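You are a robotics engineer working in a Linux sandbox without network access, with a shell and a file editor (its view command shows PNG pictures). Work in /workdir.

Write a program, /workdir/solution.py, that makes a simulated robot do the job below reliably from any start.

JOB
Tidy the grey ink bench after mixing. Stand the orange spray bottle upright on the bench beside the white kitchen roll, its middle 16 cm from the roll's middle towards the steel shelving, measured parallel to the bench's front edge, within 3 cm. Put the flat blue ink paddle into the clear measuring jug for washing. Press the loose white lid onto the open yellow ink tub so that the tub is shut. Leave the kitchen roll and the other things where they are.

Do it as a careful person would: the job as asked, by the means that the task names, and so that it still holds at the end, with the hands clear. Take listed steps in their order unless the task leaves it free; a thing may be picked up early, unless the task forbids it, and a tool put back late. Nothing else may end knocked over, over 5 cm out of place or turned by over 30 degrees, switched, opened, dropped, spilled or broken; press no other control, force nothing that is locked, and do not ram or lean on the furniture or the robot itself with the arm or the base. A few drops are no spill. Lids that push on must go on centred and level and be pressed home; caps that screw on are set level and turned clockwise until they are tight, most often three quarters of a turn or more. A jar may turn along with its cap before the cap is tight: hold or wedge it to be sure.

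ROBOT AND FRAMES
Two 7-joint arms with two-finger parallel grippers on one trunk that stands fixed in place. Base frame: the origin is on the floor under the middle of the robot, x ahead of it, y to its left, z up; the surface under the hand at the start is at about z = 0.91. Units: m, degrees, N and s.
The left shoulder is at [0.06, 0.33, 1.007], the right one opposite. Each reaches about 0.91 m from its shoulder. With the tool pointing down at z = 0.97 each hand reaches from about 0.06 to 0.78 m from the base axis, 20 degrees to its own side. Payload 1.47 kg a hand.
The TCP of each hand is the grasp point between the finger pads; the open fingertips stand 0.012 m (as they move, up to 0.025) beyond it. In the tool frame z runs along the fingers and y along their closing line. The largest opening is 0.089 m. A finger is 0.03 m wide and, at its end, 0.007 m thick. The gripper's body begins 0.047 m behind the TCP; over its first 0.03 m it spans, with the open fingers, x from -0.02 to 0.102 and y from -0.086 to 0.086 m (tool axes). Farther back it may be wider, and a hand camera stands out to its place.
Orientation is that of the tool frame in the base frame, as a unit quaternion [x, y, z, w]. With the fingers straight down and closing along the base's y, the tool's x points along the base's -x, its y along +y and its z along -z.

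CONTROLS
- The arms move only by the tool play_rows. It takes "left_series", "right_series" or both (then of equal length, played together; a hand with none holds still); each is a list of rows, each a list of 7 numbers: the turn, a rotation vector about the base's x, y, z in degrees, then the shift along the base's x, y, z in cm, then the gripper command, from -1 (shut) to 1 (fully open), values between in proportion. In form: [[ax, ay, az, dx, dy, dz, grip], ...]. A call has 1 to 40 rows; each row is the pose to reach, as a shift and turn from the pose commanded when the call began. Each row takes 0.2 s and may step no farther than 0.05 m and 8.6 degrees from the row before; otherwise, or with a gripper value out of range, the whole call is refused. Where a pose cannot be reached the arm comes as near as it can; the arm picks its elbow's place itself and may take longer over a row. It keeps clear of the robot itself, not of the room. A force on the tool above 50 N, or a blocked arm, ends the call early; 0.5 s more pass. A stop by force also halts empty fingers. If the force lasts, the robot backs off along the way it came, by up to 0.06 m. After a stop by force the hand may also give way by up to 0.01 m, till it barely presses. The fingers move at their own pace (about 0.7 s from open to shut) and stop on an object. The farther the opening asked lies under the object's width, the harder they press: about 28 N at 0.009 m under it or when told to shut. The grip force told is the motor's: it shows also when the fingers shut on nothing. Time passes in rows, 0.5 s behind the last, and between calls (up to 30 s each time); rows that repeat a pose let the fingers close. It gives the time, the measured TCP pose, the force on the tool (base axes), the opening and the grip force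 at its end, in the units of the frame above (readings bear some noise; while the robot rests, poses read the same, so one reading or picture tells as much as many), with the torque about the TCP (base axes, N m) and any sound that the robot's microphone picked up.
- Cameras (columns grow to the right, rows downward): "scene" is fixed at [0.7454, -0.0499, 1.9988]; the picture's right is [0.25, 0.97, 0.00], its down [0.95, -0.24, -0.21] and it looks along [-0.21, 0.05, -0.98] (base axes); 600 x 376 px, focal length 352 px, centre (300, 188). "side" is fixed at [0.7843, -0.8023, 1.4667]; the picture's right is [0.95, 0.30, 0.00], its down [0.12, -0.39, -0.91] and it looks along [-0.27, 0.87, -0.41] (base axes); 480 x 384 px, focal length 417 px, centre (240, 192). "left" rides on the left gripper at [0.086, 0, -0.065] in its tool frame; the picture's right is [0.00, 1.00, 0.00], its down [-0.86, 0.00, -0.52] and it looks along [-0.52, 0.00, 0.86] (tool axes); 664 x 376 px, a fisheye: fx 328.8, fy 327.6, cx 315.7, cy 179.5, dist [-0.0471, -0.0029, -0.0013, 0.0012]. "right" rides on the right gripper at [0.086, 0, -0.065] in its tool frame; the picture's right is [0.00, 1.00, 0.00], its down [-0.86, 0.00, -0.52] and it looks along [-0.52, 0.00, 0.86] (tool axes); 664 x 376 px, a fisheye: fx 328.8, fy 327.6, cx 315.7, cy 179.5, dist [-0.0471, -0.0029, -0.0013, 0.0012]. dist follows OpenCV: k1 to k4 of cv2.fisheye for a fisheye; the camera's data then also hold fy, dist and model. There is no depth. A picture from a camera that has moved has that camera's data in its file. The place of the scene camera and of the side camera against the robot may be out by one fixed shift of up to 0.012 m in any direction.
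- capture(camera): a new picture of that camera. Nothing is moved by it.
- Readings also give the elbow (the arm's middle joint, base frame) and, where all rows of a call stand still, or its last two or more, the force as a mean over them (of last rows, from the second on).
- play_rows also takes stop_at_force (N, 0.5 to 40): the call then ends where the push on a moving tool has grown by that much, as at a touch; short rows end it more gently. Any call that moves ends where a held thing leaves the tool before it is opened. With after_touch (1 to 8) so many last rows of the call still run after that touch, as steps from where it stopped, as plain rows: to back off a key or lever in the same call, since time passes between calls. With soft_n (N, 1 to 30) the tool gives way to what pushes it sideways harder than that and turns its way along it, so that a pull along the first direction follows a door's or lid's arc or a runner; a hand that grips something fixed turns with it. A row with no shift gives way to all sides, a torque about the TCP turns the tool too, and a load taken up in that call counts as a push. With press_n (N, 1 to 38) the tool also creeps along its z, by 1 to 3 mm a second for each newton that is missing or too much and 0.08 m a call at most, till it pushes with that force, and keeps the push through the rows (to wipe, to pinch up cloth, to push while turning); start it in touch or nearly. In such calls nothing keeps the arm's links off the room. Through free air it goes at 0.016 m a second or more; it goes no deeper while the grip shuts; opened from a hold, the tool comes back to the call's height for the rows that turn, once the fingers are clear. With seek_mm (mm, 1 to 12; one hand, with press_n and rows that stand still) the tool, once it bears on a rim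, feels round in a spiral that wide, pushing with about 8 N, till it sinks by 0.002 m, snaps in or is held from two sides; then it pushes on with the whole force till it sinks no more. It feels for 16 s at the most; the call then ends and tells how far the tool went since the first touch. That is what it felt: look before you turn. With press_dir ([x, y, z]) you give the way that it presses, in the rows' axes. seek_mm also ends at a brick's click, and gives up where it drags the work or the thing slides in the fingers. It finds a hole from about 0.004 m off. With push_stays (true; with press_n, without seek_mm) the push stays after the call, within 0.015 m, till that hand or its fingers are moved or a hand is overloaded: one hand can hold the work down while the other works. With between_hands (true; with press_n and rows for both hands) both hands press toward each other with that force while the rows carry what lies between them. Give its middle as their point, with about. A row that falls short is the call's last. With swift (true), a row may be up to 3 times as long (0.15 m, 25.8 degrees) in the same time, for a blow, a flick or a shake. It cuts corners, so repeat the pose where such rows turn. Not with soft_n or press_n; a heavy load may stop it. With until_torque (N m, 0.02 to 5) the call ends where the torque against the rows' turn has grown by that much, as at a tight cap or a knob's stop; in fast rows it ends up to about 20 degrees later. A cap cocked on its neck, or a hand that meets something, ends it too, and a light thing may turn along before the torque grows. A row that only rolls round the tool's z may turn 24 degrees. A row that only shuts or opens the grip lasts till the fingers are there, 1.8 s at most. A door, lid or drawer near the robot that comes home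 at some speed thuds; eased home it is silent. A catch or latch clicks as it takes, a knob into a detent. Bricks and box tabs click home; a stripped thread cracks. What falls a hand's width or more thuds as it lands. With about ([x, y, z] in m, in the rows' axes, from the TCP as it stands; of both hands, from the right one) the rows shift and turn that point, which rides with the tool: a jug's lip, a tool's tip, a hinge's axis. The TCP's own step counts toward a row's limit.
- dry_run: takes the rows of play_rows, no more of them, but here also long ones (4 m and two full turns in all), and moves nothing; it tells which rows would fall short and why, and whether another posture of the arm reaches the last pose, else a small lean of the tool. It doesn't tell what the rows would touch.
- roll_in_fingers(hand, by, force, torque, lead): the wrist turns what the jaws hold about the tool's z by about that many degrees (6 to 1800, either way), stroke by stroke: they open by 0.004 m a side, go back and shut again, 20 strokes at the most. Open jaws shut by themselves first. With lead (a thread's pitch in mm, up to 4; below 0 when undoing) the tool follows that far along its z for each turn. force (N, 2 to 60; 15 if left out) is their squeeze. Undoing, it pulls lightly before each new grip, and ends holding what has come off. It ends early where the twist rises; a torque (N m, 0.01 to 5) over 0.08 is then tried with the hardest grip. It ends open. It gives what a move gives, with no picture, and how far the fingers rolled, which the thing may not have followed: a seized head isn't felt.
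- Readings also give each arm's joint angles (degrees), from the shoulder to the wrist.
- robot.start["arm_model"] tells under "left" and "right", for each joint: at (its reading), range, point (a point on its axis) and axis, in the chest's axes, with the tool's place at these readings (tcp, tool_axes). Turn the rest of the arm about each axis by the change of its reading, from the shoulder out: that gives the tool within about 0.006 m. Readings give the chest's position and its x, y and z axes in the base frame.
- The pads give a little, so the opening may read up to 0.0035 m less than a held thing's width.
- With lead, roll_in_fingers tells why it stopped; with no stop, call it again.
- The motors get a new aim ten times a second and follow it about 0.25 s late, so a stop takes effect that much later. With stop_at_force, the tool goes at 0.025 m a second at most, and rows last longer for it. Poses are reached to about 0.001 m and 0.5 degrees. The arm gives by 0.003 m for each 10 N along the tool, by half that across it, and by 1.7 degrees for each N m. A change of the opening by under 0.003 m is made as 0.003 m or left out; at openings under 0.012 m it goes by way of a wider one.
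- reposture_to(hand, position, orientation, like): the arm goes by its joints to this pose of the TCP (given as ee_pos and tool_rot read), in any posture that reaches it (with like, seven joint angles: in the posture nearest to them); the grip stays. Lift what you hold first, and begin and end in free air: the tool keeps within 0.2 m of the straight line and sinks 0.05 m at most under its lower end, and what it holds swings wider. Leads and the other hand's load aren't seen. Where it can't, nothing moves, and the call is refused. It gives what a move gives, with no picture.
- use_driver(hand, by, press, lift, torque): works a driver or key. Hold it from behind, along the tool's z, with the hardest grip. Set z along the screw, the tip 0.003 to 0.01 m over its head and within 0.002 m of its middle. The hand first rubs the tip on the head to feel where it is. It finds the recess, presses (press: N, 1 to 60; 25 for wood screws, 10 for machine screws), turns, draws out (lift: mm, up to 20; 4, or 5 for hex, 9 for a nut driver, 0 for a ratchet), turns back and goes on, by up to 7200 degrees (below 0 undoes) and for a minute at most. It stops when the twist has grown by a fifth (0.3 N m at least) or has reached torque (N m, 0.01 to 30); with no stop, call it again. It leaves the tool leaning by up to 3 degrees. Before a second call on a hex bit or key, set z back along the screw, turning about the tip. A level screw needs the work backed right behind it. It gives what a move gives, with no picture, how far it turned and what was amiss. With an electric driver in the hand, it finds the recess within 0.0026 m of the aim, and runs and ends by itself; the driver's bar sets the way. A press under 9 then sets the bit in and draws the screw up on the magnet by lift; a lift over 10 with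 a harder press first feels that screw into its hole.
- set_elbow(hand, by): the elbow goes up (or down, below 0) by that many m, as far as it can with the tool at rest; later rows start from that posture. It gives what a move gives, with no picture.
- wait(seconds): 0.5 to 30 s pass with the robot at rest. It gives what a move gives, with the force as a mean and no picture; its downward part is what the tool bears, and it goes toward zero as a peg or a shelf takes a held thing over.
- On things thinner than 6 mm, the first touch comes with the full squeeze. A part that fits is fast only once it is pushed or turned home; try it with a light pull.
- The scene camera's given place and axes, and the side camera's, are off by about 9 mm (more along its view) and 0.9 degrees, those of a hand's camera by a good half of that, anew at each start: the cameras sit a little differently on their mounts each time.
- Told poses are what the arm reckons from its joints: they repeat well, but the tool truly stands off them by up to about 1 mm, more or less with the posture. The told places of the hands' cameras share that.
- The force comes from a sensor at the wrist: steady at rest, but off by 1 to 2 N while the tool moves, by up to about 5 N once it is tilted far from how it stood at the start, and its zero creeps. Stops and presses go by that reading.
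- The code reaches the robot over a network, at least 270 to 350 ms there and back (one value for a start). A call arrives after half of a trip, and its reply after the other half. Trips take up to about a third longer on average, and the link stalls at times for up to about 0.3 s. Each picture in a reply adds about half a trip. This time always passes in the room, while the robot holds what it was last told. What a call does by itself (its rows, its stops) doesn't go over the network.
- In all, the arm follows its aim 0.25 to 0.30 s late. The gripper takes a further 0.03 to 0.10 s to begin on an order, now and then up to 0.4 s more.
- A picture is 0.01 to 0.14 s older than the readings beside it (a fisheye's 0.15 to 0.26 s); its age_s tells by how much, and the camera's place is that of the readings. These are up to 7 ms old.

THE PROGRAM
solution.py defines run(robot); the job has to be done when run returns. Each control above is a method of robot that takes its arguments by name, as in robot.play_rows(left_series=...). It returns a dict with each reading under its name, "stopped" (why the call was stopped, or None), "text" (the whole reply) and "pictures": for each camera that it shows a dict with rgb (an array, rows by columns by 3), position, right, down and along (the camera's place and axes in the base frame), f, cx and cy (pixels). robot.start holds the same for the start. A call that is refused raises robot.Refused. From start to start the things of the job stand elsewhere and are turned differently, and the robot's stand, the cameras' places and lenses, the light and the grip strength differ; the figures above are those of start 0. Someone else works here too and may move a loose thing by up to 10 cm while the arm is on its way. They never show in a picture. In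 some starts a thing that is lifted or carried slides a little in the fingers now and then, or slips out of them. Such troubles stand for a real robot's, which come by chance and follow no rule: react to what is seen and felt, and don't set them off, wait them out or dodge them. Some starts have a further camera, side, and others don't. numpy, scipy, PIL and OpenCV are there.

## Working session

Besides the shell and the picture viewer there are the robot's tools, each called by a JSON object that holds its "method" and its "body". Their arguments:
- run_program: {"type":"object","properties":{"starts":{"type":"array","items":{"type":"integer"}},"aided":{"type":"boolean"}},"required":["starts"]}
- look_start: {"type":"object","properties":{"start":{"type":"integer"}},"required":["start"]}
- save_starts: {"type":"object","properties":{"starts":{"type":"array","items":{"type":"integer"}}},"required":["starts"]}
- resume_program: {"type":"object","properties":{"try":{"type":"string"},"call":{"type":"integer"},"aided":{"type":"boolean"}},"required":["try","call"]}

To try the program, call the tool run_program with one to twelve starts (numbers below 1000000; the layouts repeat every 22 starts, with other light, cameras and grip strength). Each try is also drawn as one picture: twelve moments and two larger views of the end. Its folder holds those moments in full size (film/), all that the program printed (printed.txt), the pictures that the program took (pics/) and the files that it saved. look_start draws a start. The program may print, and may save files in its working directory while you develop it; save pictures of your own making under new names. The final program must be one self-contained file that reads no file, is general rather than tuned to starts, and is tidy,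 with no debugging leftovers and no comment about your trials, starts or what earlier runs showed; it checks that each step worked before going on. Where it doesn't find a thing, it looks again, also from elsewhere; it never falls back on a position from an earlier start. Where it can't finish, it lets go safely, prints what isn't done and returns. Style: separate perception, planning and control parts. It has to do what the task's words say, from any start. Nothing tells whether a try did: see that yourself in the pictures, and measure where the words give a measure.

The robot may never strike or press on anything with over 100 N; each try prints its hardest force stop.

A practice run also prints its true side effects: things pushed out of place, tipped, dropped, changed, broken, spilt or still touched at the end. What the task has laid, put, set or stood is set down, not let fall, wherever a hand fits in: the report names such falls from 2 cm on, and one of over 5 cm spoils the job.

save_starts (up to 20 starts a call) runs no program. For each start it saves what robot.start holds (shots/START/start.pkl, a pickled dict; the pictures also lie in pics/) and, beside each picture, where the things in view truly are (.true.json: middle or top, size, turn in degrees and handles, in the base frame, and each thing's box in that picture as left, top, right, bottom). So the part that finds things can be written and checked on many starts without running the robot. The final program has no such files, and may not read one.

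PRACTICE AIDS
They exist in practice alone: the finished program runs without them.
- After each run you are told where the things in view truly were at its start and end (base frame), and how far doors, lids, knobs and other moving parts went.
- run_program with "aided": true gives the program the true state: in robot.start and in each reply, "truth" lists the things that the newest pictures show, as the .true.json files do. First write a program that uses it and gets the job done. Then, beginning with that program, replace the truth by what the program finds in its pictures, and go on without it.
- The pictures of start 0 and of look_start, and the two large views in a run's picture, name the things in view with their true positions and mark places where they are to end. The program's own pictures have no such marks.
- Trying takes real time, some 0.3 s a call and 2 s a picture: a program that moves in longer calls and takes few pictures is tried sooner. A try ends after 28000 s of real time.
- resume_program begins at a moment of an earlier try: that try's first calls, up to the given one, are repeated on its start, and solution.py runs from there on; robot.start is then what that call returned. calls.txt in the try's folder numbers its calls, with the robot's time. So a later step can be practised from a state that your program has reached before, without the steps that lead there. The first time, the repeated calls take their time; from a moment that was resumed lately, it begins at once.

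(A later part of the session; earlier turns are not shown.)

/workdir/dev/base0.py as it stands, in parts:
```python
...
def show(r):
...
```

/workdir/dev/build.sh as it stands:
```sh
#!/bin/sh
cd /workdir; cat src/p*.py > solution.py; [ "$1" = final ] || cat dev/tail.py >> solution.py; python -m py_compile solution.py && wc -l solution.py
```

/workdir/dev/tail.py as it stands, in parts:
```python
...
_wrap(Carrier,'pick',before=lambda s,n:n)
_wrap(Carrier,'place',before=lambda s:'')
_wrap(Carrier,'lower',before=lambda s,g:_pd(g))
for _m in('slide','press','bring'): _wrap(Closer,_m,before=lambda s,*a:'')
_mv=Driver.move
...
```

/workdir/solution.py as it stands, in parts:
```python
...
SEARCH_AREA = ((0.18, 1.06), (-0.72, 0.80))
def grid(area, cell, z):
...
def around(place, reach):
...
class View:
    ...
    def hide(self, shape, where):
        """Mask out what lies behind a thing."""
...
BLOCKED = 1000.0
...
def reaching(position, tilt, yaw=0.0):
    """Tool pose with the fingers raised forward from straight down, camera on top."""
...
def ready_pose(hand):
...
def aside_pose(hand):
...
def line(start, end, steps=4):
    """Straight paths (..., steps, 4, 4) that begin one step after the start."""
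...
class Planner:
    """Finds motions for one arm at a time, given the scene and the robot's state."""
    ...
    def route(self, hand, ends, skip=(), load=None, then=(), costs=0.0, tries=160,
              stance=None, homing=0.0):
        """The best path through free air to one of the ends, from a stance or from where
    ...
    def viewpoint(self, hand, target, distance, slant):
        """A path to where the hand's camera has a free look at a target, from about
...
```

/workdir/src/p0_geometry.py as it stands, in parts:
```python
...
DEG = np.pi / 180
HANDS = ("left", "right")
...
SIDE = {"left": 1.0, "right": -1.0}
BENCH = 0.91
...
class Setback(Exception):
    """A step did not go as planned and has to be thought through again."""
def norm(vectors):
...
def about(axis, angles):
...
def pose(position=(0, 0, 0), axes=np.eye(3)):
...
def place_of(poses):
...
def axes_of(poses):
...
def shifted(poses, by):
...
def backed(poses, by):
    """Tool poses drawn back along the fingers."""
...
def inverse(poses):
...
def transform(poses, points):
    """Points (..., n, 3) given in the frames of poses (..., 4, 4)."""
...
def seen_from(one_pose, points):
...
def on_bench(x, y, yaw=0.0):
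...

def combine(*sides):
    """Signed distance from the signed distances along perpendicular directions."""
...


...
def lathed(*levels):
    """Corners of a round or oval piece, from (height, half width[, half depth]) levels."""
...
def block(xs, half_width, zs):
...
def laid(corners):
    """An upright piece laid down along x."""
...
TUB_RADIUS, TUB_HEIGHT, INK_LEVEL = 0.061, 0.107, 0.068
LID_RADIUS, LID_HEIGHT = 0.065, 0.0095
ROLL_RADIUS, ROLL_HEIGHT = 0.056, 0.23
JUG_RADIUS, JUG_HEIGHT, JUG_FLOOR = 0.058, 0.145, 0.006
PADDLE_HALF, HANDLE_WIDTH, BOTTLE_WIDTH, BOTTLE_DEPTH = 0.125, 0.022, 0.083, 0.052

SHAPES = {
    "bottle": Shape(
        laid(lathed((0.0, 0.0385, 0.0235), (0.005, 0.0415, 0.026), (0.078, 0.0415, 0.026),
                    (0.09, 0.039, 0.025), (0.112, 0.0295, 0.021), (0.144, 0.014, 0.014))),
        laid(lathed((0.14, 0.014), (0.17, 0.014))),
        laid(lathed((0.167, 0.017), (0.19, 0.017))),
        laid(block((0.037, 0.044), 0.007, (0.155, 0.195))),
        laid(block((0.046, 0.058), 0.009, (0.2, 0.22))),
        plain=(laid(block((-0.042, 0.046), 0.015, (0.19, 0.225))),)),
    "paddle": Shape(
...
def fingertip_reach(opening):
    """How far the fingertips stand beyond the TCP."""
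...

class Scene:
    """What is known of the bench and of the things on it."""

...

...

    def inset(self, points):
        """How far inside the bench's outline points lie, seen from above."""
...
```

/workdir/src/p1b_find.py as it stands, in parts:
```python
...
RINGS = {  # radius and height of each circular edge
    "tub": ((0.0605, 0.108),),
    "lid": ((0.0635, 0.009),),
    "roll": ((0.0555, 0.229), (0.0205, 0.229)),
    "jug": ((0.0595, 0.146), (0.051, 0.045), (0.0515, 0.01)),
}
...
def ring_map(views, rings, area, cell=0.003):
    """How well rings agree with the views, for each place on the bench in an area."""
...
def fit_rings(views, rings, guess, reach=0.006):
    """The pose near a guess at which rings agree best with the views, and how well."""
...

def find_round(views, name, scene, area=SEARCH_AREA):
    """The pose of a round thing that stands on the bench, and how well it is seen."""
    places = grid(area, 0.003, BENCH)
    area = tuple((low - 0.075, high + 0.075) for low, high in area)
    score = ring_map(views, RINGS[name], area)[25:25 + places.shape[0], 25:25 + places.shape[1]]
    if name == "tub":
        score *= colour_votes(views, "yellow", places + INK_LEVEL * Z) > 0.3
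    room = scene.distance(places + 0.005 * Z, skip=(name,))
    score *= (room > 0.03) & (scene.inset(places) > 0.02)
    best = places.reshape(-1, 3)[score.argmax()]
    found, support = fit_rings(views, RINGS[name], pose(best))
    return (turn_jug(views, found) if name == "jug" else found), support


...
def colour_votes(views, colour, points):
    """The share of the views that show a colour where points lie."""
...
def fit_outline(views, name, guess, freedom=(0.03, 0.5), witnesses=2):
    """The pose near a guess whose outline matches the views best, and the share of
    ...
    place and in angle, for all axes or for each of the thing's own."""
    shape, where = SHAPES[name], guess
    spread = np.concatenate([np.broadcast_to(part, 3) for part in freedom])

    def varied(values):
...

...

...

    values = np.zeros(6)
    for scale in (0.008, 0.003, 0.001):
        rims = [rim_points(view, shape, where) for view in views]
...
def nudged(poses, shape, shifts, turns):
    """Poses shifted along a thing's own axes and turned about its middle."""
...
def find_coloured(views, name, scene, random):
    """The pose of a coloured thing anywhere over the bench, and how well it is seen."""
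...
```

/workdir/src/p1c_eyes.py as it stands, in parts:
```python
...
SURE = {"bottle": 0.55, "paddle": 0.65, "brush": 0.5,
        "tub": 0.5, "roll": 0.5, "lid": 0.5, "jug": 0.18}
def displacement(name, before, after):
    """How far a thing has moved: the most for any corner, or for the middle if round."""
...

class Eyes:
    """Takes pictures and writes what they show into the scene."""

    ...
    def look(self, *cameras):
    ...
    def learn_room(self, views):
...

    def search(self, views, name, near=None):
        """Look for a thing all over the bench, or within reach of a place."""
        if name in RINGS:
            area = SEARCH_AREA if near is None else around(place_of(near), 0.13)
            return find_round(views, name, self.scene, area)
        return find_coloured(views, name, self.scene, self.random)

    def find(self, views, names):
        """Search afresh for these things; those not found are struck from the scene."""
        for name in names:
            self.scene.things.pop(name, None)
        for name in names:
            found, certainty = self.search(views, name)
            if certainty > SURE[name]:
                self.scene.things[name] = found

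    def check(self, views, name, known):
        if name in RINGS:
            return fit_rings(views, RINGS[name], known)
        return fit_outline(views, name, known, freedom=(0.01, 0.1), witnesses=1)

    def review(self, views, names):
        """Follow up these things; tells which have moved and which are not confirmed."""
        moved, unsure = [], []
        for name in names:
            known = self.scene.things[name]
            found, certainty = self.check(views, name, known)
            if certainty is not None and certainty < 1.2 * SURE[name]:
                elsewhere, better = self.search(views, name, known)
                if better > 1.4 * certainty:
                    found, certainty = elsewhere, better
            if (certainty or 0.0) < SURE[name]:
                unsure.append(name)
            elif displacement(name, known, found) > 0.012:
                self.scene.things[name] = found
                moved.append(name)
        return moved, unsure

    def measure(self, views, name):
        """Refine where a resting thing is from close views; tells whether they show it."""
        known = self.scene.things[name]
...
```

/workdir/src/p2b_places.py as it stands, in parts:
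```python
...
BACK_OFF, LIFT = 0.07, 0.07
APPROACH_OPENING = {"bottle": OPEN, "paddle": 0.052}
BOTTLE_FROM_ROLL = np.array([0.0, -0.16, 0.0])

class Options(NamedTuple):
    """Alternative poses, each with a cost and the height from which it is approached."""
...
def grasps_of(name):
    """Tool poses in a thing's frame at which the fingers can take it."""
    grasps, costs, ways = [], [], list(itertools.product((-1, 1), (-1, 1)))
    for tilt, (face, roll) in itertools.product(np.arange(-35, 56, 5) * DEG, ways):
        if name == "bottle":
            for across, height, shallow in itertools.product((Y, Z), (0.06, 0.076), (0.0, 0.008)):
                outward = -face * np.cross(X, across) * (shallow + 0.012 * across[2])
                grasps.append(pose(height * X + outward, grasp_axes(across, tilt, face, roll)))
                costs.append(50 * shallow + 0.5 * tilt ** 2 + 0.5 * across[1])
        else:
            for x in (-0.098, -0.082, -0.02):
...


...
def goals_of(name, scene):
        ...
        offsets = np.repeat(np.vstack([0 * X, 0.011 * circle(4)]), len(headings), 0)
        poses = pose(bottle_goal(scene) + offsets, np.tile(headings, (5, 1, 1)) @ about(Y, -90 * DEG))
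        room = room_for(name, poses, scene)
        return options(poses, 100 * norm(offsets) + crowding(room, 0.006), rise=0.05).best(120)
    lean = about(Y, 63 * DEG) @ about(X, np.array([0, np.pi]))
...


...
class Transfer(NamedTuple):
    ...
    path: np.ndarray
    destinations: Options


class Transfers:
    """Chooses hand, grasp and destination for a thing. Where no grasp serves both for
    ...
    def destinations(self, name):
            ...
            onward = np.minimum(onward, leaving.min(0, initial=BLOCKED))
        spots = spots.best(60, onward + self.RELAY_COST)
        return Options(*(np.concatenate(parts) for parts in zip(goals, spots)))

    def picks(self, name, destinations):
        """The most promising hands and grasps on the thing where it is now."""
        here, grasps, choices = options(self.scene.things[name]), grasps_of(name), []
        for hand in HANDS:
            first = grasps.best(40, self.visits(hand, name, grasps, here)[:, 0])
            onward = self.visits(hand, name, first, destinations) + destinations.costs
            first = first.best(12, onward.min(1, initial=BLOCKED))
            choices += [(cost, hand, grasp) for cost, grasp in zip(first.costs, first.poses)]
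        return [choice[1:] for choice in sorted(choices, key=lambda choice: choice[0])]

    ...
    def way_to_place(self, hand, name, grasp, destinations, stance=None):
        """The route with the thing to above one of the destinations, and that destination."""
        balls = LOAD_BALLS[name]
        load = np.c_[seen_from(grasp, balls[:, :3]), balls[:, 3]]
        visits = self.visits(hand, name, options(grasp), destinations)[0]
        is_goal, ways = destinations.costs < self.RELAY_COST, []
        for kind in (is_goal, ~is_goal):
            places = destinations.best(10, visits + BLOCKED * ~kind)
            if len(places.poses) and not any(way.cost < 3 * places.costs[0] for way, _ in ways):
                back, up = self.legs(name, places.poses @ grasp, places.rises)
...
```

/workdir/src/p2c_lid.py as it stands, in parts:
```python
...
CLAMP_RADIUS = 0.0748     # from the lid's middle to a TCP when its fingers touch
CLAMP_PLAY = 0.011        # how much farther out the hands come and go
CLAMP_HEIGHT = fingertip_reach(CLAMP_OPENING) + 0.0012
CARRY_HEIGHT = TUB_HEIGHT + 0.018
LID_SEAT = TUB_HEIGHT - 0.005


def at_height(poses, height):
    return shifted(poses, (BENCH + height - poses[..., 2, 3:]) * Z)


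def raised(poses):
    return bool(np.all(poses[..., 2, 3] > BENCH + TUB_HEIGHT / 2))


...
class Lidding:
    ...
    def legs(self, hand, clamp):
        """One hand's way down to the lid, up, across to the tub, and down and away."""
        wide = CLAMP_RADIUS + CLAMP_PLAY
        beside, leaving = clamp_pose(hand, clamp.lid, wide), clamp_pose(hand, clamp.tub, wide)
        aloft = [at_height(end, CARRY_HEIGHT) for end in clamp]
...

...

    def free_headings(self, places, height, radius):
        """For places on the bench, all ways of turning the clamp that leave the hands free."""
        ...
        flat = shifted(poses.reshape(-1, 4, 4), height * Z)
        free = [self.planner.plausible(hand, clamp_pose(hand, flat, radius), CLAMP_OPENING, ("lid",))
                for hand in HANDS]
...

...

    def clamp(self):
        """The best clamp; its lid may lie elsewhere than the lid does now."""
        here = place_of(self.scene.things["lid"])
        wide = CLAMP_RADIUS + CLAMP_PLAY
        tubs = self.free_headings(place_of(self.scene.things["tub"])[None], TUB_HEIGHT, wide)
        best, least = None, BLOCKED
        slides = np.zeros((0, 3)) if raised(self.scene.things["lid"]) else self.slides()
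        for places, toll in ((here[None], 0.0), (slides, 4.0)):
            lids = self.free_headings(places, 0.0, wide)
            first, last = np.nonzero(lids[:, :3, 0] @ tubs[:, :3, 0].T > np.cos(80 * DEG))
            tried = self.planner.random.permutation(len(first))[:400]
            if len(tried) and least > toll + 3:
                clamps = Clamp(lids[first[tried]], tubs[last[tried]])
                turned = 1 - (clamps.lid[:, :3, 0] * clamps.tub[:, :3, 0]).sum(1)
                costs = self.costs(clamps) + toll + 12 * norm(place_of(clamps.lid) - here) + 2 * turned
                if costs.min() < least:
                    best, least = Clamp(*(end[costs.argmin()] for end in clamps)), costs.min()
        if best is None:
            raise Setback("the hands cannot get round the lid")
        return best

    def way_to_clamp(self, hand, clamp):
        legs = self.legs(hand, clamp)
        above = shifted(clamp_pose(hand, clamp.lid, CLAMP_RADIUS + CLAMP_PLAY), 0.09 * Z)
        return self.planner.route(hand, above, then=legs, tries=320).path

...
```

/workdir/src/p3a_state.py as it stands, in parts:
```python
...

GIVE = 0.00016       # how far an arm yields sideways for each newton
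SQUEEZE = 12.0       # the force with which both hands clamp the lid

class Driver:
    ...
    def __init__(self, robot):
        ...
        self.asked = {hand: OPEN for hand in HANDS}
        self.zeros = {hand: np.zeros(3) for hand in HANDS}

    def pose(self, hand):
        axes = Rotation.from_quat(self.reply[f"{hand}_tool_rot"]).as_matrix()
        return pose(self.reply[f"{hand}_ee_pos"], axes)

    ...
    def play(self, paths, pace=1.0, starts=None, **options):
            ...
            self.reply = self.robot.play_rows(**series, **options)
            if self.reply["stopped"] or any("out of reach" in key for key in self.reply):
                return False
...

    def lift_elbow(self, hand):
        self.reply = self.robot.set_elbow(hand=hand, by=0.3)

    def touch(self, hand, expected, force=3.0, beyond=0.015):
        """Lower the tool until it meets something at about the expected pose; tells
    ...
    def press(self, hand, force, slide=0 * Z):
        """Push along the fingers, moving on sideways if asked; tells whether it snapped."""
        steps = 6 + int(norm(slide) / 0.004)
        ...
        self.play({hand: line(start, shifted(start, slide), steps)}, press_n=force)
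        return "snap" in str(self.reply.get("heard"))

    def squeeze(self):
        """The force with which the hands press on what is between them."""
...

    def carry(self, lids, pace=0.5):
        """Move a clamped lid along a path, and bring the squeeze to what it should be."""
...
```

View /workdir/start0/pics/000_scene.png

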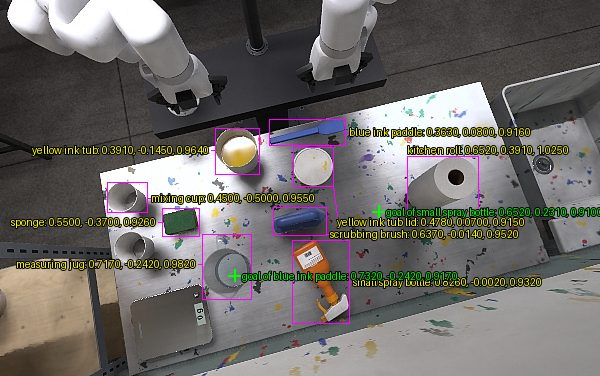

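View /workdir/start0/pics/000_side.png

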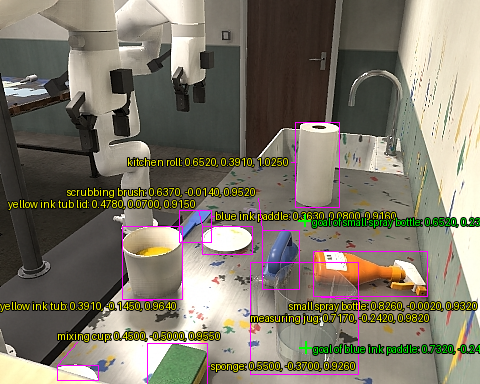

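```bash
cd /workdir; cp -r src src_bak0; python - <<'EOF'
import re
def sub(path, old, new, count=1):
    s=open(path).read()
    assert old in s, (path, old)
    open(path,'w').write(s.replace(old,new,count))
g='src/p0_geometry.py'
sub(g,'0.125, 0.022, 0.083, 0.052','0.125, 0.022, 0.08, 0.052')
sub(g,'''        laid(lathed((0.0, 0.0385, 0.0235), (0.005, 0.0415, 0.026), (0.078, 0.0415, 0.026),
                    (0.09, 0.039, 0.025), (0.112, 0.0295, 0.021), (0.144, 0.014, 0.014))),
        laid(lathed((0.14, 0.014), (0.17, 0.014))),
        laid(lathed((0.167, 0.017), (0.19, 0.017))),
        laid(block((0.037, 0.044), 0.007, (0.155, 0.195))),
        laid(block((0.046, 0.058), 0.009, (0.2, 0.22))),
''','''        laid(lathed((0.0, 0.0395, 0.025), (0.005, 0.0408, 0.0265), (0.0735, 0.041, 0.0265),
                    (0.085, 0.0385, 0.026), (0.1, 0.032, 0.023), (0.135, 0.0135))),
        laid(lathed((0.131, 0.0135), (0.166, 0.0135))),
        laid(lathed((0.1635, 0.0165), (0.19, 0.0165))),
        laid(block((0.039, 0.044), 0.007, (0.156, 0.195))),
        laid(block((0.046, 0.0555), 0.007, (0.206, 0.22))),
''')
sub(g,'''JUG_RADIUS, JUG_HEIGHT''','''LID_SEAT = TUB_HEIGHT - 0.005
JUG_RADIUS, JUG_HEIGHT''')
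sub(g,'''def combine(*sides):''','''def at_height(poses, height):
    return shifted(poses, (BENCH + height - poses[..., 2, 3:]) * Z)


def combine(*sides):''')
sub(g,'''class Scene:
    """What''','''def raised(lids):
    """Whether lids are up at the tub's rim rather than down on the bench."""
    return bool(np.all(lids[..., 2, 3] > BENCH + TUB_HEIGHT / 2))


class Scene:
    """What''')
sub(g,'''    def inset(self, points):''','''    def covered(self):
        """Whether the lid lies on the tub."""
        return "tub" in self.things and "lid" in self.things and raised(self.things["lid"])

    def inset(self, points):''')
l='src/p2c_lid.py'
sub(l,'''LID_SEAT = TUB_HEIGHT - 0.005


def at_height(poses, height):
    return shifted(poses, (BENCH + height - poses[..., 2, 3:]) * Z)


def raised(poses):
    return bool(np.all(poses[..., 2, 3] > BENCH + TUB_HEIGHT / 2))
''','')
sub(l,'''    def clamp(self):
        """The best clamp; its lid may lie elsewhere than the lid does now."""
        here = place_of(self.scene.things["lid"])
        wide = CLAMP_RADIUS + CLAMP_PLAY
        tubs = self.free_headings(place_of(self.scene.things["tub"])[None], TUB_HEIGHT, wide)
        best, least = None, BLOCKED
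        slides = np.zeros((0, 3)) if raised(self.scene.things["lid"]) else self.slides()
        for places, toll in ((here[None], 0.0), (slides, 4.0)):
            lids = self.free_headings(places, 0.0, wide)
            first, last = np.nonzero(lids[:, :3, 0] @ tubs[:, :3, 0].T > np.cos(80 * DEG))
            tried = self.planner.random.permutation(len(first))[:400]
            if len(tried) and least > toll + 3:
                clamps = Clamp(lids[first[tried]], tubs[last[tried]])
                turned = 1 - (clamps.lid[:, :3, 0] * clamps.tub[:, :3, 0]).sum(1)
                costs = self.costs(clamps) + toll + 12 * norm(place_of(clamps.lid) - here) + 2 * turned
                if costs.min() < least:
                    best, least = Clamp(*(end[costs.argmin()] for end in clamps)), costs.min()
        if best is None:
            raise Setback("the hands cannot get round the lid")
        return best
''','''    def best_clamp(self, lids, starts=None):
        """The cost of the best clamp that begins at one of these poses, and that clamp."""
        tubs = self.free_headings(place_of(self.scene.things["tub"])[None], TUB_HEIGHT)
        first, last = np.nonzero(lids[:, :3, 0] @ tubs[:, :3, 0].T > np.cos(80 * DEG))
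        tried = self.planner.random.permutation(len(first))[:400]
        if not len(tried):
            return BLOCKED, None
        clamps = Clamp(lids[first[tried]], tubs[last[tried]])
        turned = 1 - (clamps.lid[:, :3, 0] * clamps.tub[:, :3, 0]).sum(1)
        slid = norm(place_of(clamps.lid - self.scene.things["lid"]))
        costs = self.costs(clamps, starts) + 12 * slid + 2 * turned
        return costs.min(), Clamp(*(end[costs.argmin()] for end in clamps))

    def clamp(self):
        """The best clamp; its lid may lie elsewhere than the lid does now."""
        lid = self.scene.things["lid"]
        cost, clamp = self.best_clamp(self.free_headings(place_of(lid)[None]))
        if cost > 1.75 * SLIDE_COST and not raised(lid):
            other_cost, other = self.best_clamp(self.free_headings(self.slides()))
            if other_cost + SLIDE_COST < cost:
                return other
        if cost >= BLOCKED:
            raise Setback("the hands cannot get round the lid")
        return clamp

    def onward(self):
        """The clamp that brings the lid from the hands to the tub, if there is one."""
        starts = {hand: self.planner.state.joints(hand) for hand in HANDS}
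        cost, clamp = self.best_clamp(self.scene.things["lid"][None], starts)
        return clamp if cost < BLOCKED else None
''')
sub(l,'''    def free_headings(self, places, height, radius):''','''    def free_headings(self, places, height=0.0):''')
sub(l,'''clamp_pose(hand, flat, radius), CLAMP_OPENING''','''clamp_pose(hand, flat, WIDE), CLAMP_OPENING''')
sub(l,'''CLAMP_PLAY = 0.011        # how much farther out the hands come and go
''','''WIDE = 0.086              # the same where the hands come and go
''')
sub(l,'''CARRY_HEIGHT = TUB_HEIGHT + 0.018
''','''CARRY_HEIGHT = TUB_HEIGHT + 0.018
SLIDE_COST = 4.0
''')
sub(l,'''        wide = CLAMP_RADIUS + CLAMP_PLAY
        beside, leaving = clamp_pose(hand, clamp.lid, wide), clamp_pose(hand, clamp.tub, wide)''','''        beside, leaving = (clamp_pose(hand, end, WIDE) for end in clamp)''')
sub(l,'clamp.lid, CLAMP_RADIUS + CLAMP_PLAY)','clamp.lid, WIDE)')

p='src/p2b_places.py'
sub(p,'''            for across, height, shallow in itertools.product((Y, Z), (0.06, 0.076), (0.0, 0.008)):
                outward = -face * np.cross(X, across) * (shallow + 0.012 * across[2])
                grasps.append(pose(height * X + outward, grasp_axes(across, tilt, face, roll)))
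                costs.append(50 * shallow + 0.5 * tilt ** 2 + 0.5 * across[1])
''','''            for across, depth in ((Y, 0.003), (Y, 0.0), (Z, -0.012)):
                middle = BOTTLE_BALANCE * X + face * np.cross(X, across) * depth
                grasps.append(pose(middle, grasp_axes(across, tilt, face, roll)))
                costs.append(0.5 * tilt ** 2 + (0.5 - 50 * depth) * across[1])
''')
sub(p,'''BOTTLE_FROM_ROLL =''','''BOTTLE_BALANCE = 0.085    # held this far from its foot, the lying bottle stays level
BOTTLE_FROM_ROLL =''')
sub(p,'''        poses = pose(bottle_goal(scene) + offsets, np.tile(headings, (5, 1, 1)) @ about(Y, -90 * DEG))
        room = room_for(name, poses, scene)
        return options(poses, 100 * norm(offsets)''','''        upright = np.tile(headings, (5, 1, 1)) @ about(Y, -90 * DEG)
        poses = pose(bottle_goal(scene) + offsets, upright) @ pose(-SHAPES[name].middle[1] / 2 * Y)
        room = room_for(name, poses, scene)
        return options(poses, 150 * norm(offsets)''')
sub(p,'''    destinations: Options


class Transfers:''','''    destinations: tuple


class Transfers:''')
sub(p,'''        spots = spots.best(60, onward + self.RELAY_COST)
        return Options(*(np.concatenate(parts) for parts in zip(goals, spots)))
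''','''        return goals, spots.best(60, onward + self.RELAY_COST)
''')
sub(p,'''        here, grasps, choices = options(self.scene.things[name]), grasps_of(name), []
        for hand in HANDS:
            first = grasps.best(40, self.visits(hand, name, grasps, here)[:, 0])
            onward = self.visits(hand, name, first, destinations) + destinations.costs
''','''        here, grasps, choices = options(self.scene.things[name]), grasps_of(name), []
        places = Options(*map(np.concatenate, zip(*destinations)))
        for hand in HANDS:
            first = grasps.best(40, self.visits(hand, name, grasps, here)[:, 0])
            onward = self.visits(hand, name, first, places) + places.costs
''')
sub(p,'''        visits = self.visits(hand, name, options(grasp), destinations)[0]
        is_goal, ways = destinations.costs < self.RELAY_COST, []
        for kind in (is_goal, ~is_goal):
            places = destinations.best(10, visits + BLOCKED * ~kind)
''','''        ways = []
        for places in destinations:
            places = places.best(10, self.visits(hand, name, options(grasp), places)[0])
''')
sub(p,'''        """The route with the thing to above one of the destinations, and that destination."""''','''        """The route with the thing to above a place, and that place. The destinations
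        are groups of places, the better kinds first."""''')

f='src/p1b_find.py'
sub(f,'''def find_round(views, name, scene, area=SEARCH_AREA):
    """The pose of a round thing that stands on the bench, and how well it is seen."""
    places = grid(area, 0.003, BENCH)
    area = tuple((low - 0.075, high + 0.075) for low, high in area)
    score = ring_map(views, RINGS[name], area)[25:25 + places.shape[0], 25:25 + places.shape[1]]
    if name == "tub":
        score *= colour_votes(views, "yellow", places + INK_LEVEL * Z) > 0.3
    room = scene.distance(places + 0.005 * Z, skip=(name,))
    score *= (room > 0.03) & (scene.inset(places) > 0.02)
    best = places.reshape(-1, 3)[score.argmax()]
    found, support = fit_rings(views, RINGS[name], pose(best))
''','''def find_round(views, name, scene, area, level=0.0):
    """The pose of a round thing at a level over the bench, and how well it is seen."""
    places = grid(area, 0.003, BENCH)
    area = tuple((low - 0.075, high + 0.075) for low, high in area)
    score = ring_map(views, np.add(RINGS[name], (0, level)), area)
    score = score[25:25 + places.shape[0], 25:25 + places.shape[1]]
    if name == "tub" or level:
        ink = colour_votes(views, "yellow", places + INK_LEVEL * Z)
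        score *= ink < 0.15 if level else ink > 0.3
    room = scene.distance(places + 0.005 * Z, skip=(name, "paddle", "tub" if level else name))
    score *= (room > 0.03) & (scene.inset(places) > 0.02)
    best = places.reshape(-1, 3)[score.argmax()]
    found, support = fit_rings(views, RINGS[name], pose(best + level * Z))
''')
sub(f,'''    shape, where = SHAPES[name], guess
    spread = np.concatenate([np.broadcast_to(part, 3) for part in freedom])
''','''    shape = SHAPES[name]
    spread = np.concatenate([np.broadcast_to(part, 3) for part in freedom])
    if name == "brush":
        x, y, _ = transform(guess, shape.middle[None])[0]
        guess = on_bench(x, y, np.arctan2(guess[1, 0], guess[0, 0]))
        spread = spread * (1, 1, 0, 0, 0, 1)
''')
sub(f,'''    values = np.zeros(6)
    for scale in (0.008''','''    where, values = guess, np.zeros(6)
    for scale in (0.008''')

e='src/p1c_eyes.py'
s=open(e).read()
i=s.index('    def search(self')
s=s[:i]+'''    def search(self, views, name, near=None):
        """Look for a thing all over the bench, or within reach of a place."""
        if name not in RINGS:
            return find_coloured(views, name, self.scene, self.random)
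        area = SEARCH_AREA if near is None else around(place_of(near), 0.13)
        finds = [find_round(views, name, self.scene, area)]
        if name == "lid" and "tub" in self.scene.things:
            area = around(place_of(self.scene.things["tub"]), 0.13)
            finds.append(find_round(views, name, self.scene, area, LID_SEAT + 0.003))
        return max(finds, key=lambda find: find[1])

    def find(self, views, names):
        """Search afresh for these things; those not found are struck from the scene."""
        for name in names:
            self.scene.things.pop(name, None)
        for name in names:
            found, certainty = self.search(views, name)
            if certainty > SURE[name]:
                self.scene.things[name] = found

    def check(self, views, name, known):
        if name in RINGS:
            return fit_rings(views, RINGS[name], known)
        return fit_outline(views, name, known, freedom=(0.01, 0.1), witnesses=1)

    def review(self, views, names):
        """Follow up these things; tells which have moved and which are not confirmed."""
        things, moved, unsure = self.scene.things, [], []
        for name in names:
            if name == "tub" and self.scene.covered():
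                continue
            found, certainty = self.check(views, name, things[name])
            if certainty is not None and certainty < 1.2 * SURE[name]:
                elsewhere, better = self.search(views, name, things[name])
                if better > 1.4 * certainty:
                    found, certainty = elsewhere, better
            if (certainty or 0.0) < SURE[name]:
                unsure.append(name)
            elif has_moved(name, things[name], found):
                if name == "lid" and self.scene.covered() and raised(found):
                    things["tub"] = at_height(found, 0.0)
                things[name] = found
                moved.append(name)
        return moved, unsure

    def measure(self, views, name):
        """Refine where a resting thing is from close views. Tells whether they show it
        at about its place; None if that place is out of their sight."""
        known = self.scene.things[name]
        if name in RINGS:
            found, certainty = fit_rings(views, RINGS[name], known, reach=0.012)
        else:
            freedom = np.array([(0.004, 0.004, 0.001), (0.02, 0.01, 0.03)])
            found, certainty = fit_outline(views, name, known, freedom, witnesses=1)
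        if certainty is None:
            return None
        if certainty > SURE[name]:
            self.scene.things[name] = found
        return bool(certainty > SURE[name] and not has_moved(name, known, found))

    def grasp_seen(self, views, hand, name, grasp):
        """The tool's pose in the frame of what it holds, as the views show it."""
        tool = self.driver.pose(hand)
        shape, held = SHAPES[name], tool @ inverse(grasp)
        fits = [fit_outline(views, name, held, freedom=(0.01, 0.15), witnesses=1)]
        if (fits[0][1] or 0.0) < 1.2 * SURE[name]:
            swung = tool @ pose(axes=about(Y, np.array([-40, -25, -12, 12, 25, 40]) * DEG))
            slid = nudged(held, shape, X * [[-0.05], [-0.02], [0.02]], 0 * X)
            fits += [fit_outline(views, name, guess) for guess in (*(swung @ inverse(grasp)), *slid)]
            fits.append(self.search(views, name))
        fits = [(certainty, inverse(found) @ tool) for found, certainty in fits
                if (certainty or 0.0) > SURE[name]
                and shape.distance(seen_from(found, place_of(tool)[None]))[0] < 0.025]
        return max(fits, key=lambda fit: fit[0])[1] if fits else grasp
'''
s=s.replace('''class Eyes:''','''def has_moved(name, before, after):
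    return displacement(name, before, after) > (0.02 if name == "brush" else 0.013)


class Eyes:''')
open(e,'w').write(s)

d='src/p3a_state.py'
s=open(d).read()
s=s.replace('''GIVE = 0.00016       # how far an arm yields sideways for each newton
''','''GIVE = 0.0004        # how far the hands close in on the lid for each newton that is missing
''')
s=s.replace('''        self.zeros = {hand: np.zeros(3) for hand in HANDS}

''','''        self.zeros = {hand: np.zeros(3) for hand in HANDS}
        self.span = WIDE    # how far from the middle of a clamped lid the hands are told to be
        self.snaps = 0      # how often a snap has been heard

''',1)
s=s.replace('''            if self.reply["stopped"] or any(''','''            self.snaps += "snap" in str(self.reply.get("heard"))
            if self.reply["stopped"] or any(''')
s=s.replace('''    def lift_elbow(self, hand):
        self.reply = self.robot.set_elbow(hand=hand, by=0.3)

''','')
s=s.replace('''"""Push along the fingers, moving on sideways if asked; tells whether it snapped."""''','''"""Push along the fingers, moving on sideways if asked."""''')
s=s.replace('''        return "snap" in str(self.reply.get("heard"))

''','\n')
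i=s.index('    def carry(self')
s=s[:i]+'''    def carry(self, lids, pace=0.5, span=None):
        """Move both hands as if they had a lid between them that follows a path. They end
        at that span, or else at the one that should bring the squeeze to its measure."""
        lid, radius = self.clamped()
        yielded = (radius - self.span) * lid[:3, 0]
        starts = {hand: shifted(self.pose(hand), -SIDE[hand] * yielded) for hand in HANDS}
        self.span = span or self.span - np.clip(GIVE * (SQUEEZE - self.squeeze()), -0.0025, 0.0025)
        self.move({hand: clamp_pose(hand, lids, self.span) for hand in HANDS}, pace, starts=starts)
'''
open(d,'w').write(s)
EOF
cat > src/p4_job.py <<'EOF'


# =============================================================================
# The job: the three steps, each checked and if need be tried again
# =============================================================================

THINGS = ("bottle", "paddle", "brush", "tub", "roll", "lid", "jug")
STATIONS = (
    (("left", ready_pose("left")), ("right", ready_pose("right"))),
    (("left", reaching((0.58, 0.36, 1.31), 35 * DEG, 15 * DEG)),
     ("right", reaching((0.58, -0.10, 1.31), 48 * DEG, 20 * DEG))),
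    (("right", reaching((0.58, -0.32, 1.31), 35 * DEG, -10 * DEG)),
     ("left", reaching((0.58, 0.10, 1.31), 48 * DEG, -20 * DEG))),
    (("left", reaching((0.36, 0.40, 1.31), 30 * DEG, -10 * DEG)),
     ("right", reaching((0.36, 0.0, 1.26), 25 * DEG, 45 * DEG))))
NEEDED_FOR = {"bottle": "roll", "paddle": "jug", "lid": "tub"}
GUARD = 8.0  # a push of so many newtons ends a move close to things


class Worker:
    """Moves the arms about and keeps the scene true; the steps build on this."""

    def __init__(self, robot):
        self.driver, self.scene = Driver(robot), Scene()
        self.eyes, self.planner = Eyes(self.driver, self.scene), Planner(self.driver, self.scene)
        self.things = self.scene.things
        self.busy, self.carried = (), None    # hands that must stay put, and what they hold

    def go(self, hand, tool, **options):
        self.driver.move({hand: self.planner.route(hand, tool, **options).path})

    def free_hands(self):
        return [hand for hand in HANDS if hand not in self.busy]

    def resting(self):
        return [name for name in THINGS if name in self.things and name != self.carried]

    def stand_aside(self):
        """Take the free hands out of the way, the higher one first."""
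        for hand in sorted(self.free_hands(), key=lambda hand: -self.driver.pose(hand)[2, 3]):
            if norm(place_of(self.driver.pose(hand) - aside_pose(hand))) > 0.01:
                self.go(hand, aside_pose(hand), homing=1.0)

    def tour(self):
        """Views of the whole bench from many sides."""
        views = []
        for station in STATIONS:
            for hand, tool in station:
                if hand not in self.busy:
                    with suppress(Setback):
                        self.go(hand, tool)
            views += self.eyes.look(*self.free_hands())
        with suppress(Setback):
            self.stand_aside()
        return views + self.eyes.look(*self.eyes.fixed)

    def survey(self):
        first = [self.eyes.view(*item) for item in self.driver.robot.start["pictures"].items()]
        views = self.tour()
        self.eyes.learn_room(first + views)
        self.eyes.find(views, THINGS)

    def require(self, *names):
        """Make sure that these things are in the scene, looking for them if they are not."""
        if not all(name in self.things for name in names):
            views = self.tour()
            _, unsure = self.eyes.review(views, self.resting())
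            self.eyes.find(views, [name for name in THINGS if name in unsure or name not in self.things])
        for name in names:
            if name not in self.things:
                raise Setback(f"the {name} is nowhere to be seen")

    def close_views(self, target, distance=0.3, slants=(0.3, 0.6)):
        """Views of a place from nearby, taken with whichever free hand gets there best."""
        views = []
        for slant in slants:
            routes = {}
            for hand in self.free_hands():
                with suppress(Setback):
                    routes[hand] = self.planner.viewpoint(hand, target, distance, slant)
            if routes:
                hand = min(routes, key=lambda hand: routes[hand].cost)
                self.driver.move({hand: routes[hand].path})
                views += self.eyes.look(hand)
        return views

    def relocate(self, name):
        """Look closely at a thing that is in doubt; it is struck out if it isn't there."""
        self.stand_aside()
        views = self.eyes.look(*self.eyes.fixed)
        self.eyes.review(views, [name])
        views += self.close_views(transform(self.things[name], SHAPES[name].middle[None])[0])
        if self.eyes.review(views, [name])[1]:
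            self.eyes.find(views, [name])
        else:
            self.eyes.measure(views, name)
        self.stand_aside()

    def confirm(self, *needed):
        """Check with all cameras that things are where they were thought to be and that
        the needed ones show. Gives the views, unless something has been moved."""
        views, before = self.eyes.look(), dict(self.things)
        moved, unsure = self.eyes.review(views, self.resting())
        for name in moved + [name for name in unsure if name in needed]:
            self.relocate(name)
        for name, was in before.items():
            if name not in self.things or has_moved(name, was, self.things[name]):
                raise Setback(f"the {name} is not where it was")
        return views


class Hold(NamedTuple):
    """What a hand holds and how, and from where it was taken."""
    name: str
    hand: str
    grasp: np.ndarray
    origin: np.ndarray


class Carrier:
    """Takes the bottle or the paddle one stage nearer to where it belongs."""

    def __init__(self, worker):
        self.worker, self.driver, self.eyes = worker, worker.driver, worker.eyes
        self.things, self.transfers = worker.things, Transfers(worker.planner)
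        self.hold = None

    def advance(self, name):
        try:
            self.worker.require(name, NEEDED_FOR[name])
            destinations = self.transfers.destinations(name) if self.hold else self.pick(name)
            self.place(destinations, NEEDED_FOR[name])
        finally:
            self.follow_load()

    def pick(self, name):
        """Take a thing up; gives the destinations with which that was planned."""
        self.worker.stand_aside()
        _, hand, grasp, path, destinations = self.transfers.plan(name)
        self.driver.grip(hand, APPROACH_OPENING[name])
        self.driver.move({hand: path})
        self.worker.busy = (hand,)
        try:
            self.reach(hand, name, grasp)
        except Setback:
            self.withdraw(hand, name)
            raise
        self.hold = Hold(name, hand, inverse(self.things[name]) @ self.driver.pose(hand),
                         self.things[name])
        self.worker.carried = name
        self.driver.play({hand: shifted(self.driver.pose(hand), LIFT * Z)}, 0.25)
        return destinations

    def reach(self, hand, name, grasp):
        """Close in on a thing, correcting by what the hand's camera shows, and grip it."""
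        self.eyes.measure(self.worker.confirm(name), name)
        for distance in (BACK_OFF / 2, 0.0):
            self.driver.move({hand: backed(self.things[name] @ grasp, distance)}, 0.15,
                             stop_at_force=GUARD)
            if self.eyes.measure(self.eyes.look(hand), name) is False:
                raise Setback(f"the {name} is no longer before the fingers")
        self.driver.grip(hand, 0.0)
        if abs(self.driver.opening(hand) - held_width(name, grasp)) > 0.008:
            raise Setback(f"the fingers did not close on the {name} as they should")

    def withdraw(self, hand, name):
        self.driver.grip(hand, APPROACH_OPENING[name])
        self.hold, self.worker.busy, self.worker.carried = None, (), None
        self.driver.play({hand: backed(self.driver.pose(hand), BACK_OFF)}, 0.15, stop_at_force=GUARD)

    def follow_load(self):
        """Move what is held along in the scene, or strike it out if it has slipped away."""
        if self.hold:
            name, hand, grasp, _ = self.hold
            tool = self.driver.pose(hand)
            self.things[name] = tool @ inverse(grasp)
            if self.driver.opening(hand) < 0.006:
                del self.things[name]
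                self.hold, self.worker.busy, self.worker.carried = None, (), None
                self.driver.play({hand: shifted(tool, 0.08 * Z)}, 0.25, stop_at_force=GUARD)
                raise Setback(f"the {name} has slipped out of the fingers")

    def regard(self, views=None):
        """Update how the thing sits in the fingers; gives the thing's pose."""
        self.follow_load()
        name, hand, grasp, _ = self.hold
        views = views or self.eyes.look(hand, *self.eyes.fixed)
        self.hold = self.hold._replace(grasp=self.eyes.grasp_seen(views, hand, name, grasp))
        self.follow_load()
        return self.things[name]

    def place(self, destinations, *needed):
        self.regard()
        name, hand, planned, _ = self.hold
        way, goal = self.transfers.way_to_place(hand, name, planned, destinations)
        self.driver.move({hand: way.path}, 0.6)
        self.follow_load()
        self.regard(self.worker.confirm(*needed))
        if displacement(name, inverse(planned), inverse(self.hold.grasp)) > 0.03:
            raise Setback(f"the {name} has shifted in the fingers")
        self.lower(goal)
        self.withdraw(hand, name)

    def lower(self, goal):
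        """Set the thing down from above, and take it up again unless it rests as planned."""
        name, hand, grasp, _ = self.hold
        tool = goal @ grasp
        above = shifted(tool, (self.driver.pose(hand) - tool)[2, 3] * Z)
        self.driver.move({hand: above}, 0.3)
        touched = self.driver.touch(hand, tool, beyond=0.015 if name == "bottle" else 0.003)
        if displacement(name, goal, self.regard()) > 0.02 or not (touched or name == "paddle"):
            self.driver.move({hand: above}, 0.25)
            raise Setback(f"the {name} did not come to rest as planned")

    def let_go(self):
        """Put what is still held back where it came from, or else down where it is."""
        if self.hold:
            with suppress(Setback):
                self.place([options(self.hold.origin)])
        if self.hold:
            name, hand, _, _ = self.hold
            self.driver.touch(hand, at_height(self.driver.pose(hand), 0.02))
            self.follow_load()
            self.withdraw(hand, name)


class Closer:
    """Brings the lid onto the tub and presses it home."""

    def __init__(self, worker):
        self.worker, self.driver, self.eyes = worker, worker.driver, worker.eyes
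        self.things, self.lidding = worker.things, Lidding(worker.planner)
        self.pressed = self.home = False

    def advance(self, _):
        self.worker.require("lid", "tub")
        self.worker.stand_aside()
        if self.centred() and not self.pressed:
            self.press()
            return
        clamp = self.lidding.clamp()
        slide = place_of(clamp.lid - self.things["lid"])
        if norm(slide) > 0.001:
            self.slide(slide)
        else:
            self.bring(clamp)

    def centred(self):
        lid, tub = self.things["lid"], self.things["tub"]
        return raised(lid) and norm(place_of(lid - tub)[:2]) < 0.005

    def push_down(self, forces, slide=0 * Z):
        """Push on the lid's middle with shut fingers, with one force after the other
        until it snaps; gives the height down to which the fingertips came."""
        top = place_of(self.things["lid"]) + LID_HEIGHT * Z
        hand, tools = self.lidding.best_finger(top, top + slide)
        self.driver.grip(hand, 0.0)
        self.driver.move({hand: self.lidding.way_to_finger(hand, tools, slide)})
        self.worker.busy, snaps = (hand,), self.driver.snaps
        try:
            self.worker.confirm("lid")
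            if not self.driver.touch(hand, shifted(self.driver.pose(hand), -0.05 * Z)):
                raise Setback("the fingers did not meet the lid")
            for force in forces:
                if self.driver.snaps == snaps:
                    self.driver.press(hand, force, slide)
            return self.driver.pose(hand)[2, 3] - fingertip_reach(0) - BENCH
        finally:
            self.worker.busy = ()
            self.driver.move({hand: shifted(self.driver.pose(hand), 0.06 * Z)}, 0.4)

    def slide(self, slide):
        self.push_down([6.0], slide)
        self.things["lid"] = shifted(self.things["lid"], slide)

    def press(self):
        snaps = self.driver.snaps
        height = self.push_down([24.0, 34.0])
        self.pressed = True
        self.home = self.driver.snaps > snaps or height < LID_SEAT + LID_HEIGHT - 0.0005
        if not self.home:
            raise Setback("the lid did not snap home")
        self.things["lid"] = at_height(self.things["lid"], LID_SEAT)

    def spread(self, lid, rise=0.0, pace=0.15, **options):
        """Bring both hands to just outside the edge of a lid."""
        self.driver.span = WIDE
        self.driver.move({hand: clamp_pose(hand, shifted(lid, rise * Z), WIDE) for hand in HANDS},
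                         pace, **options)

    def bring(self, clamp):
        for hand in HANDS:
            self.driver.grip(hand, CLAMP_OPENING)
            self.driver.move({hand: self.lidding.way_to_clamp(hand, clamp)})
        self.worker.busy, self.driver.span = HANDS, WIDE
        self.pressed = self.home = False
        try:
            self.take(clamp)
            self.deliver(clamp)
        finally:
            self.let_go()

    def take(self, clamp):
        self.eyes.measure(self.worker.confirm("lid"), "lid")
        lid = pose(place_of(self.things["lid"]), axes_of(clamp.lid))
        self.spread(lid, 0.09)
        self.spread(lid, stop_at_force=GUARD)
        if not self.eyes.measure(self.eyes.look(*HANDS), "lid"):
            raise Setback("the lid is no longer between the hands")
        lid = pose(place_of(self.things["lid"]), axes_of(clamp.lid))
        self.driver.tare()
        self.driver.carry(lid, 0.06, CLAMP_RADIUS)
        for _ in range(6):
            self.driver.carry(lid)
            if self.driver.squeeze() > 0.75 * SQUEEZE:
                self.worker.carried = "lid"
                return
        raise Setback("the hands did not close on the lid")

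    def carry(self, lids, pace=0.5):
        self.driver.carry(lids, pace)
        self.things["lid"] = self.driver.clamped()[0]
        if self.driver.squeeze() < 0.2 * SQUEEZE:
            del self.things["lid"]
            raise Setback("the lid has slipped out of the hands")

    def carry_to(self, place):
        """Take the lid at carrying height to above a place."""
        aloft, over = (at_height(end, CARRY_HEIGHT) for end in (self.driver.clamped()[0], place))
        self.carry(aloft, 0.3)
        self.carry(line(aloft, over, 8), 0.4)
        self.carry(over)

    def deliver(self, clamp):
        """Lay the lid on the tub, following that if it is moved; else take the lid back."""
        origin = self.driver.clamped()[0]
        for _ in range(3):
            self.carry_to(pose(place_of(self.things["tub"]), axes_of(clamp.tub)))
            views, lid = self.eyes.look(), self.things.pop("lid")
            for view in views:
                view.hide(SHAPES["lid"], lid)
            in_place = self.eyes.measure(views, "tub")
            lost = not in_place and self.eyes.review(views, ["tub"])[1]
            self.things["lid"] = lid
            if in_place:
                over = pose(place_of(self.things["tub"]), axes_of(clamp.tub))
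                self.carry(at_height(over, TUB_HEIGHT + 0.004), 0.1)
                self.carry(at_height(over, TUB_HEIGHT + 0.004))
                self.driver.carry(at_height(over, LID_SEAT + 0.002), 0.04)
                self.things["lid"] = at_height(over, LID_SEAT + 0.003)
                return
            clamp = not lost and self.lidding.onward()
            if not clamp:
                break
        self.carry_to(origin)
        self.carry(origin, 0.2)
        del self.things["tub"]
        raise Setback("the tub is not where it was")

    def let_go(self):
        """Open the clamp and draw the hands up out of it."""
        if self.worker.busy:
            self.worker.busy, self.worker.carried = (), None
            lid = self.driver.clamped()[0]
            self.driver.carry(lid, 0.1, WIDE)
            self.spread(lid, 0.08, 0.4)


class Job:
    """Goes through the steps in their order and tells what is left undone."""

    ROUNDS, PASSES = 8, 3

    def __init__(self, robot):
        self.worker, self.refused = Worker(robot), robot.Refused
        self.things = self.worker.things
        self.carrier, self.closer = Carrier(self.worker), Closer(self.worker)
        self.steps = {
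            "bottle": (self.carrier, self.bottle_stands, "stand the bottle beside the roll"),
            "paddle": (self.carrier, self.paddle_is_in, "put the paddle into the jug"),
            "lid": (self.closer, self.tub_is_shut, "press the lid onto the tub")}

    def bottle_stands(self):
        bottle = self.things["bottle"]
        return (bottle[2, 0] > np.cos(10 * DEG)
                and norm(place_of(bottle) - bottle_goal(self.worker.scene)) < 0.022)

    def paddle_is_in(self):
        ends = transform(self.things["paddle"], PADDLE_HALF * np.array([X, -X]))
        ends = seen_from(self.things["jug"], ends)
        low, high = ends[np.argsort(ends[:, 2])]
        return norm(low[:2]) < JUG_RADIUS and low[2] < 0.04 and high[2] > JUG_HEIGHT

    def tub_is_shut(self):
        return self.closer.home and self.worker.scene.covered()

    def is_done(self, name):
        return {name, NEEDED_FOR[name]} <= set(self.worker.resting()) and self.steps[name][1]()

    def attempt(self, action, *arguments):
        try:
            action(*arguments)
        except (Setback, self.refused) as setback:
            print(f"Setback: {setback}.")

    def look_over(self, name):
        if name in self.things:
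            self.worker.relocate(name)
        self.worker.require(name, NEEDED_FOR[name])

    def work_on(self, name):
        doer = self.steps[name][0]
        for _ in range(self.ROUNDS):
            if self.is_done(name):
                return
            self.attempt(doer.advance, name)
            if not self.worker.busy:
                self.attempt(self.look_over, name)
        self.attempt(doer.let_go)

    def run(self):
        self.worker.survey()
        for _ in range(self.PASSES):
            for name in self.steps:
                self.work_on(name)
            self.attempt(self.worker.stand_aside)
            self.attempt(self.worker.confirm, *NEEDED_FOR, *NEEDED_FOR.values())
            undone = [words for name, (_, _, words) in self.steps.items() if not self.is_done(name)]
            if not undone:
                break
        print("Not done: " + "; ".join(undone) if undone else "The bench is tidy.")


def run(robot):
    Job(robot).run()
EOF
sed -i "s/for _m in('slide','press','bring'):/for _m in('slide','press','bring','deliver'):/; s/_wrap(Carrier,'place',before=lambda s:'')/_wrap(Carrier,'place',before=lambda s,*a:'')/" dev/tail.py
dev/build.sh; python -m pyflakes solution.py 2>&1 | head
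```

```text
2132 solution.py
python3.13: No module named pyflakes
```

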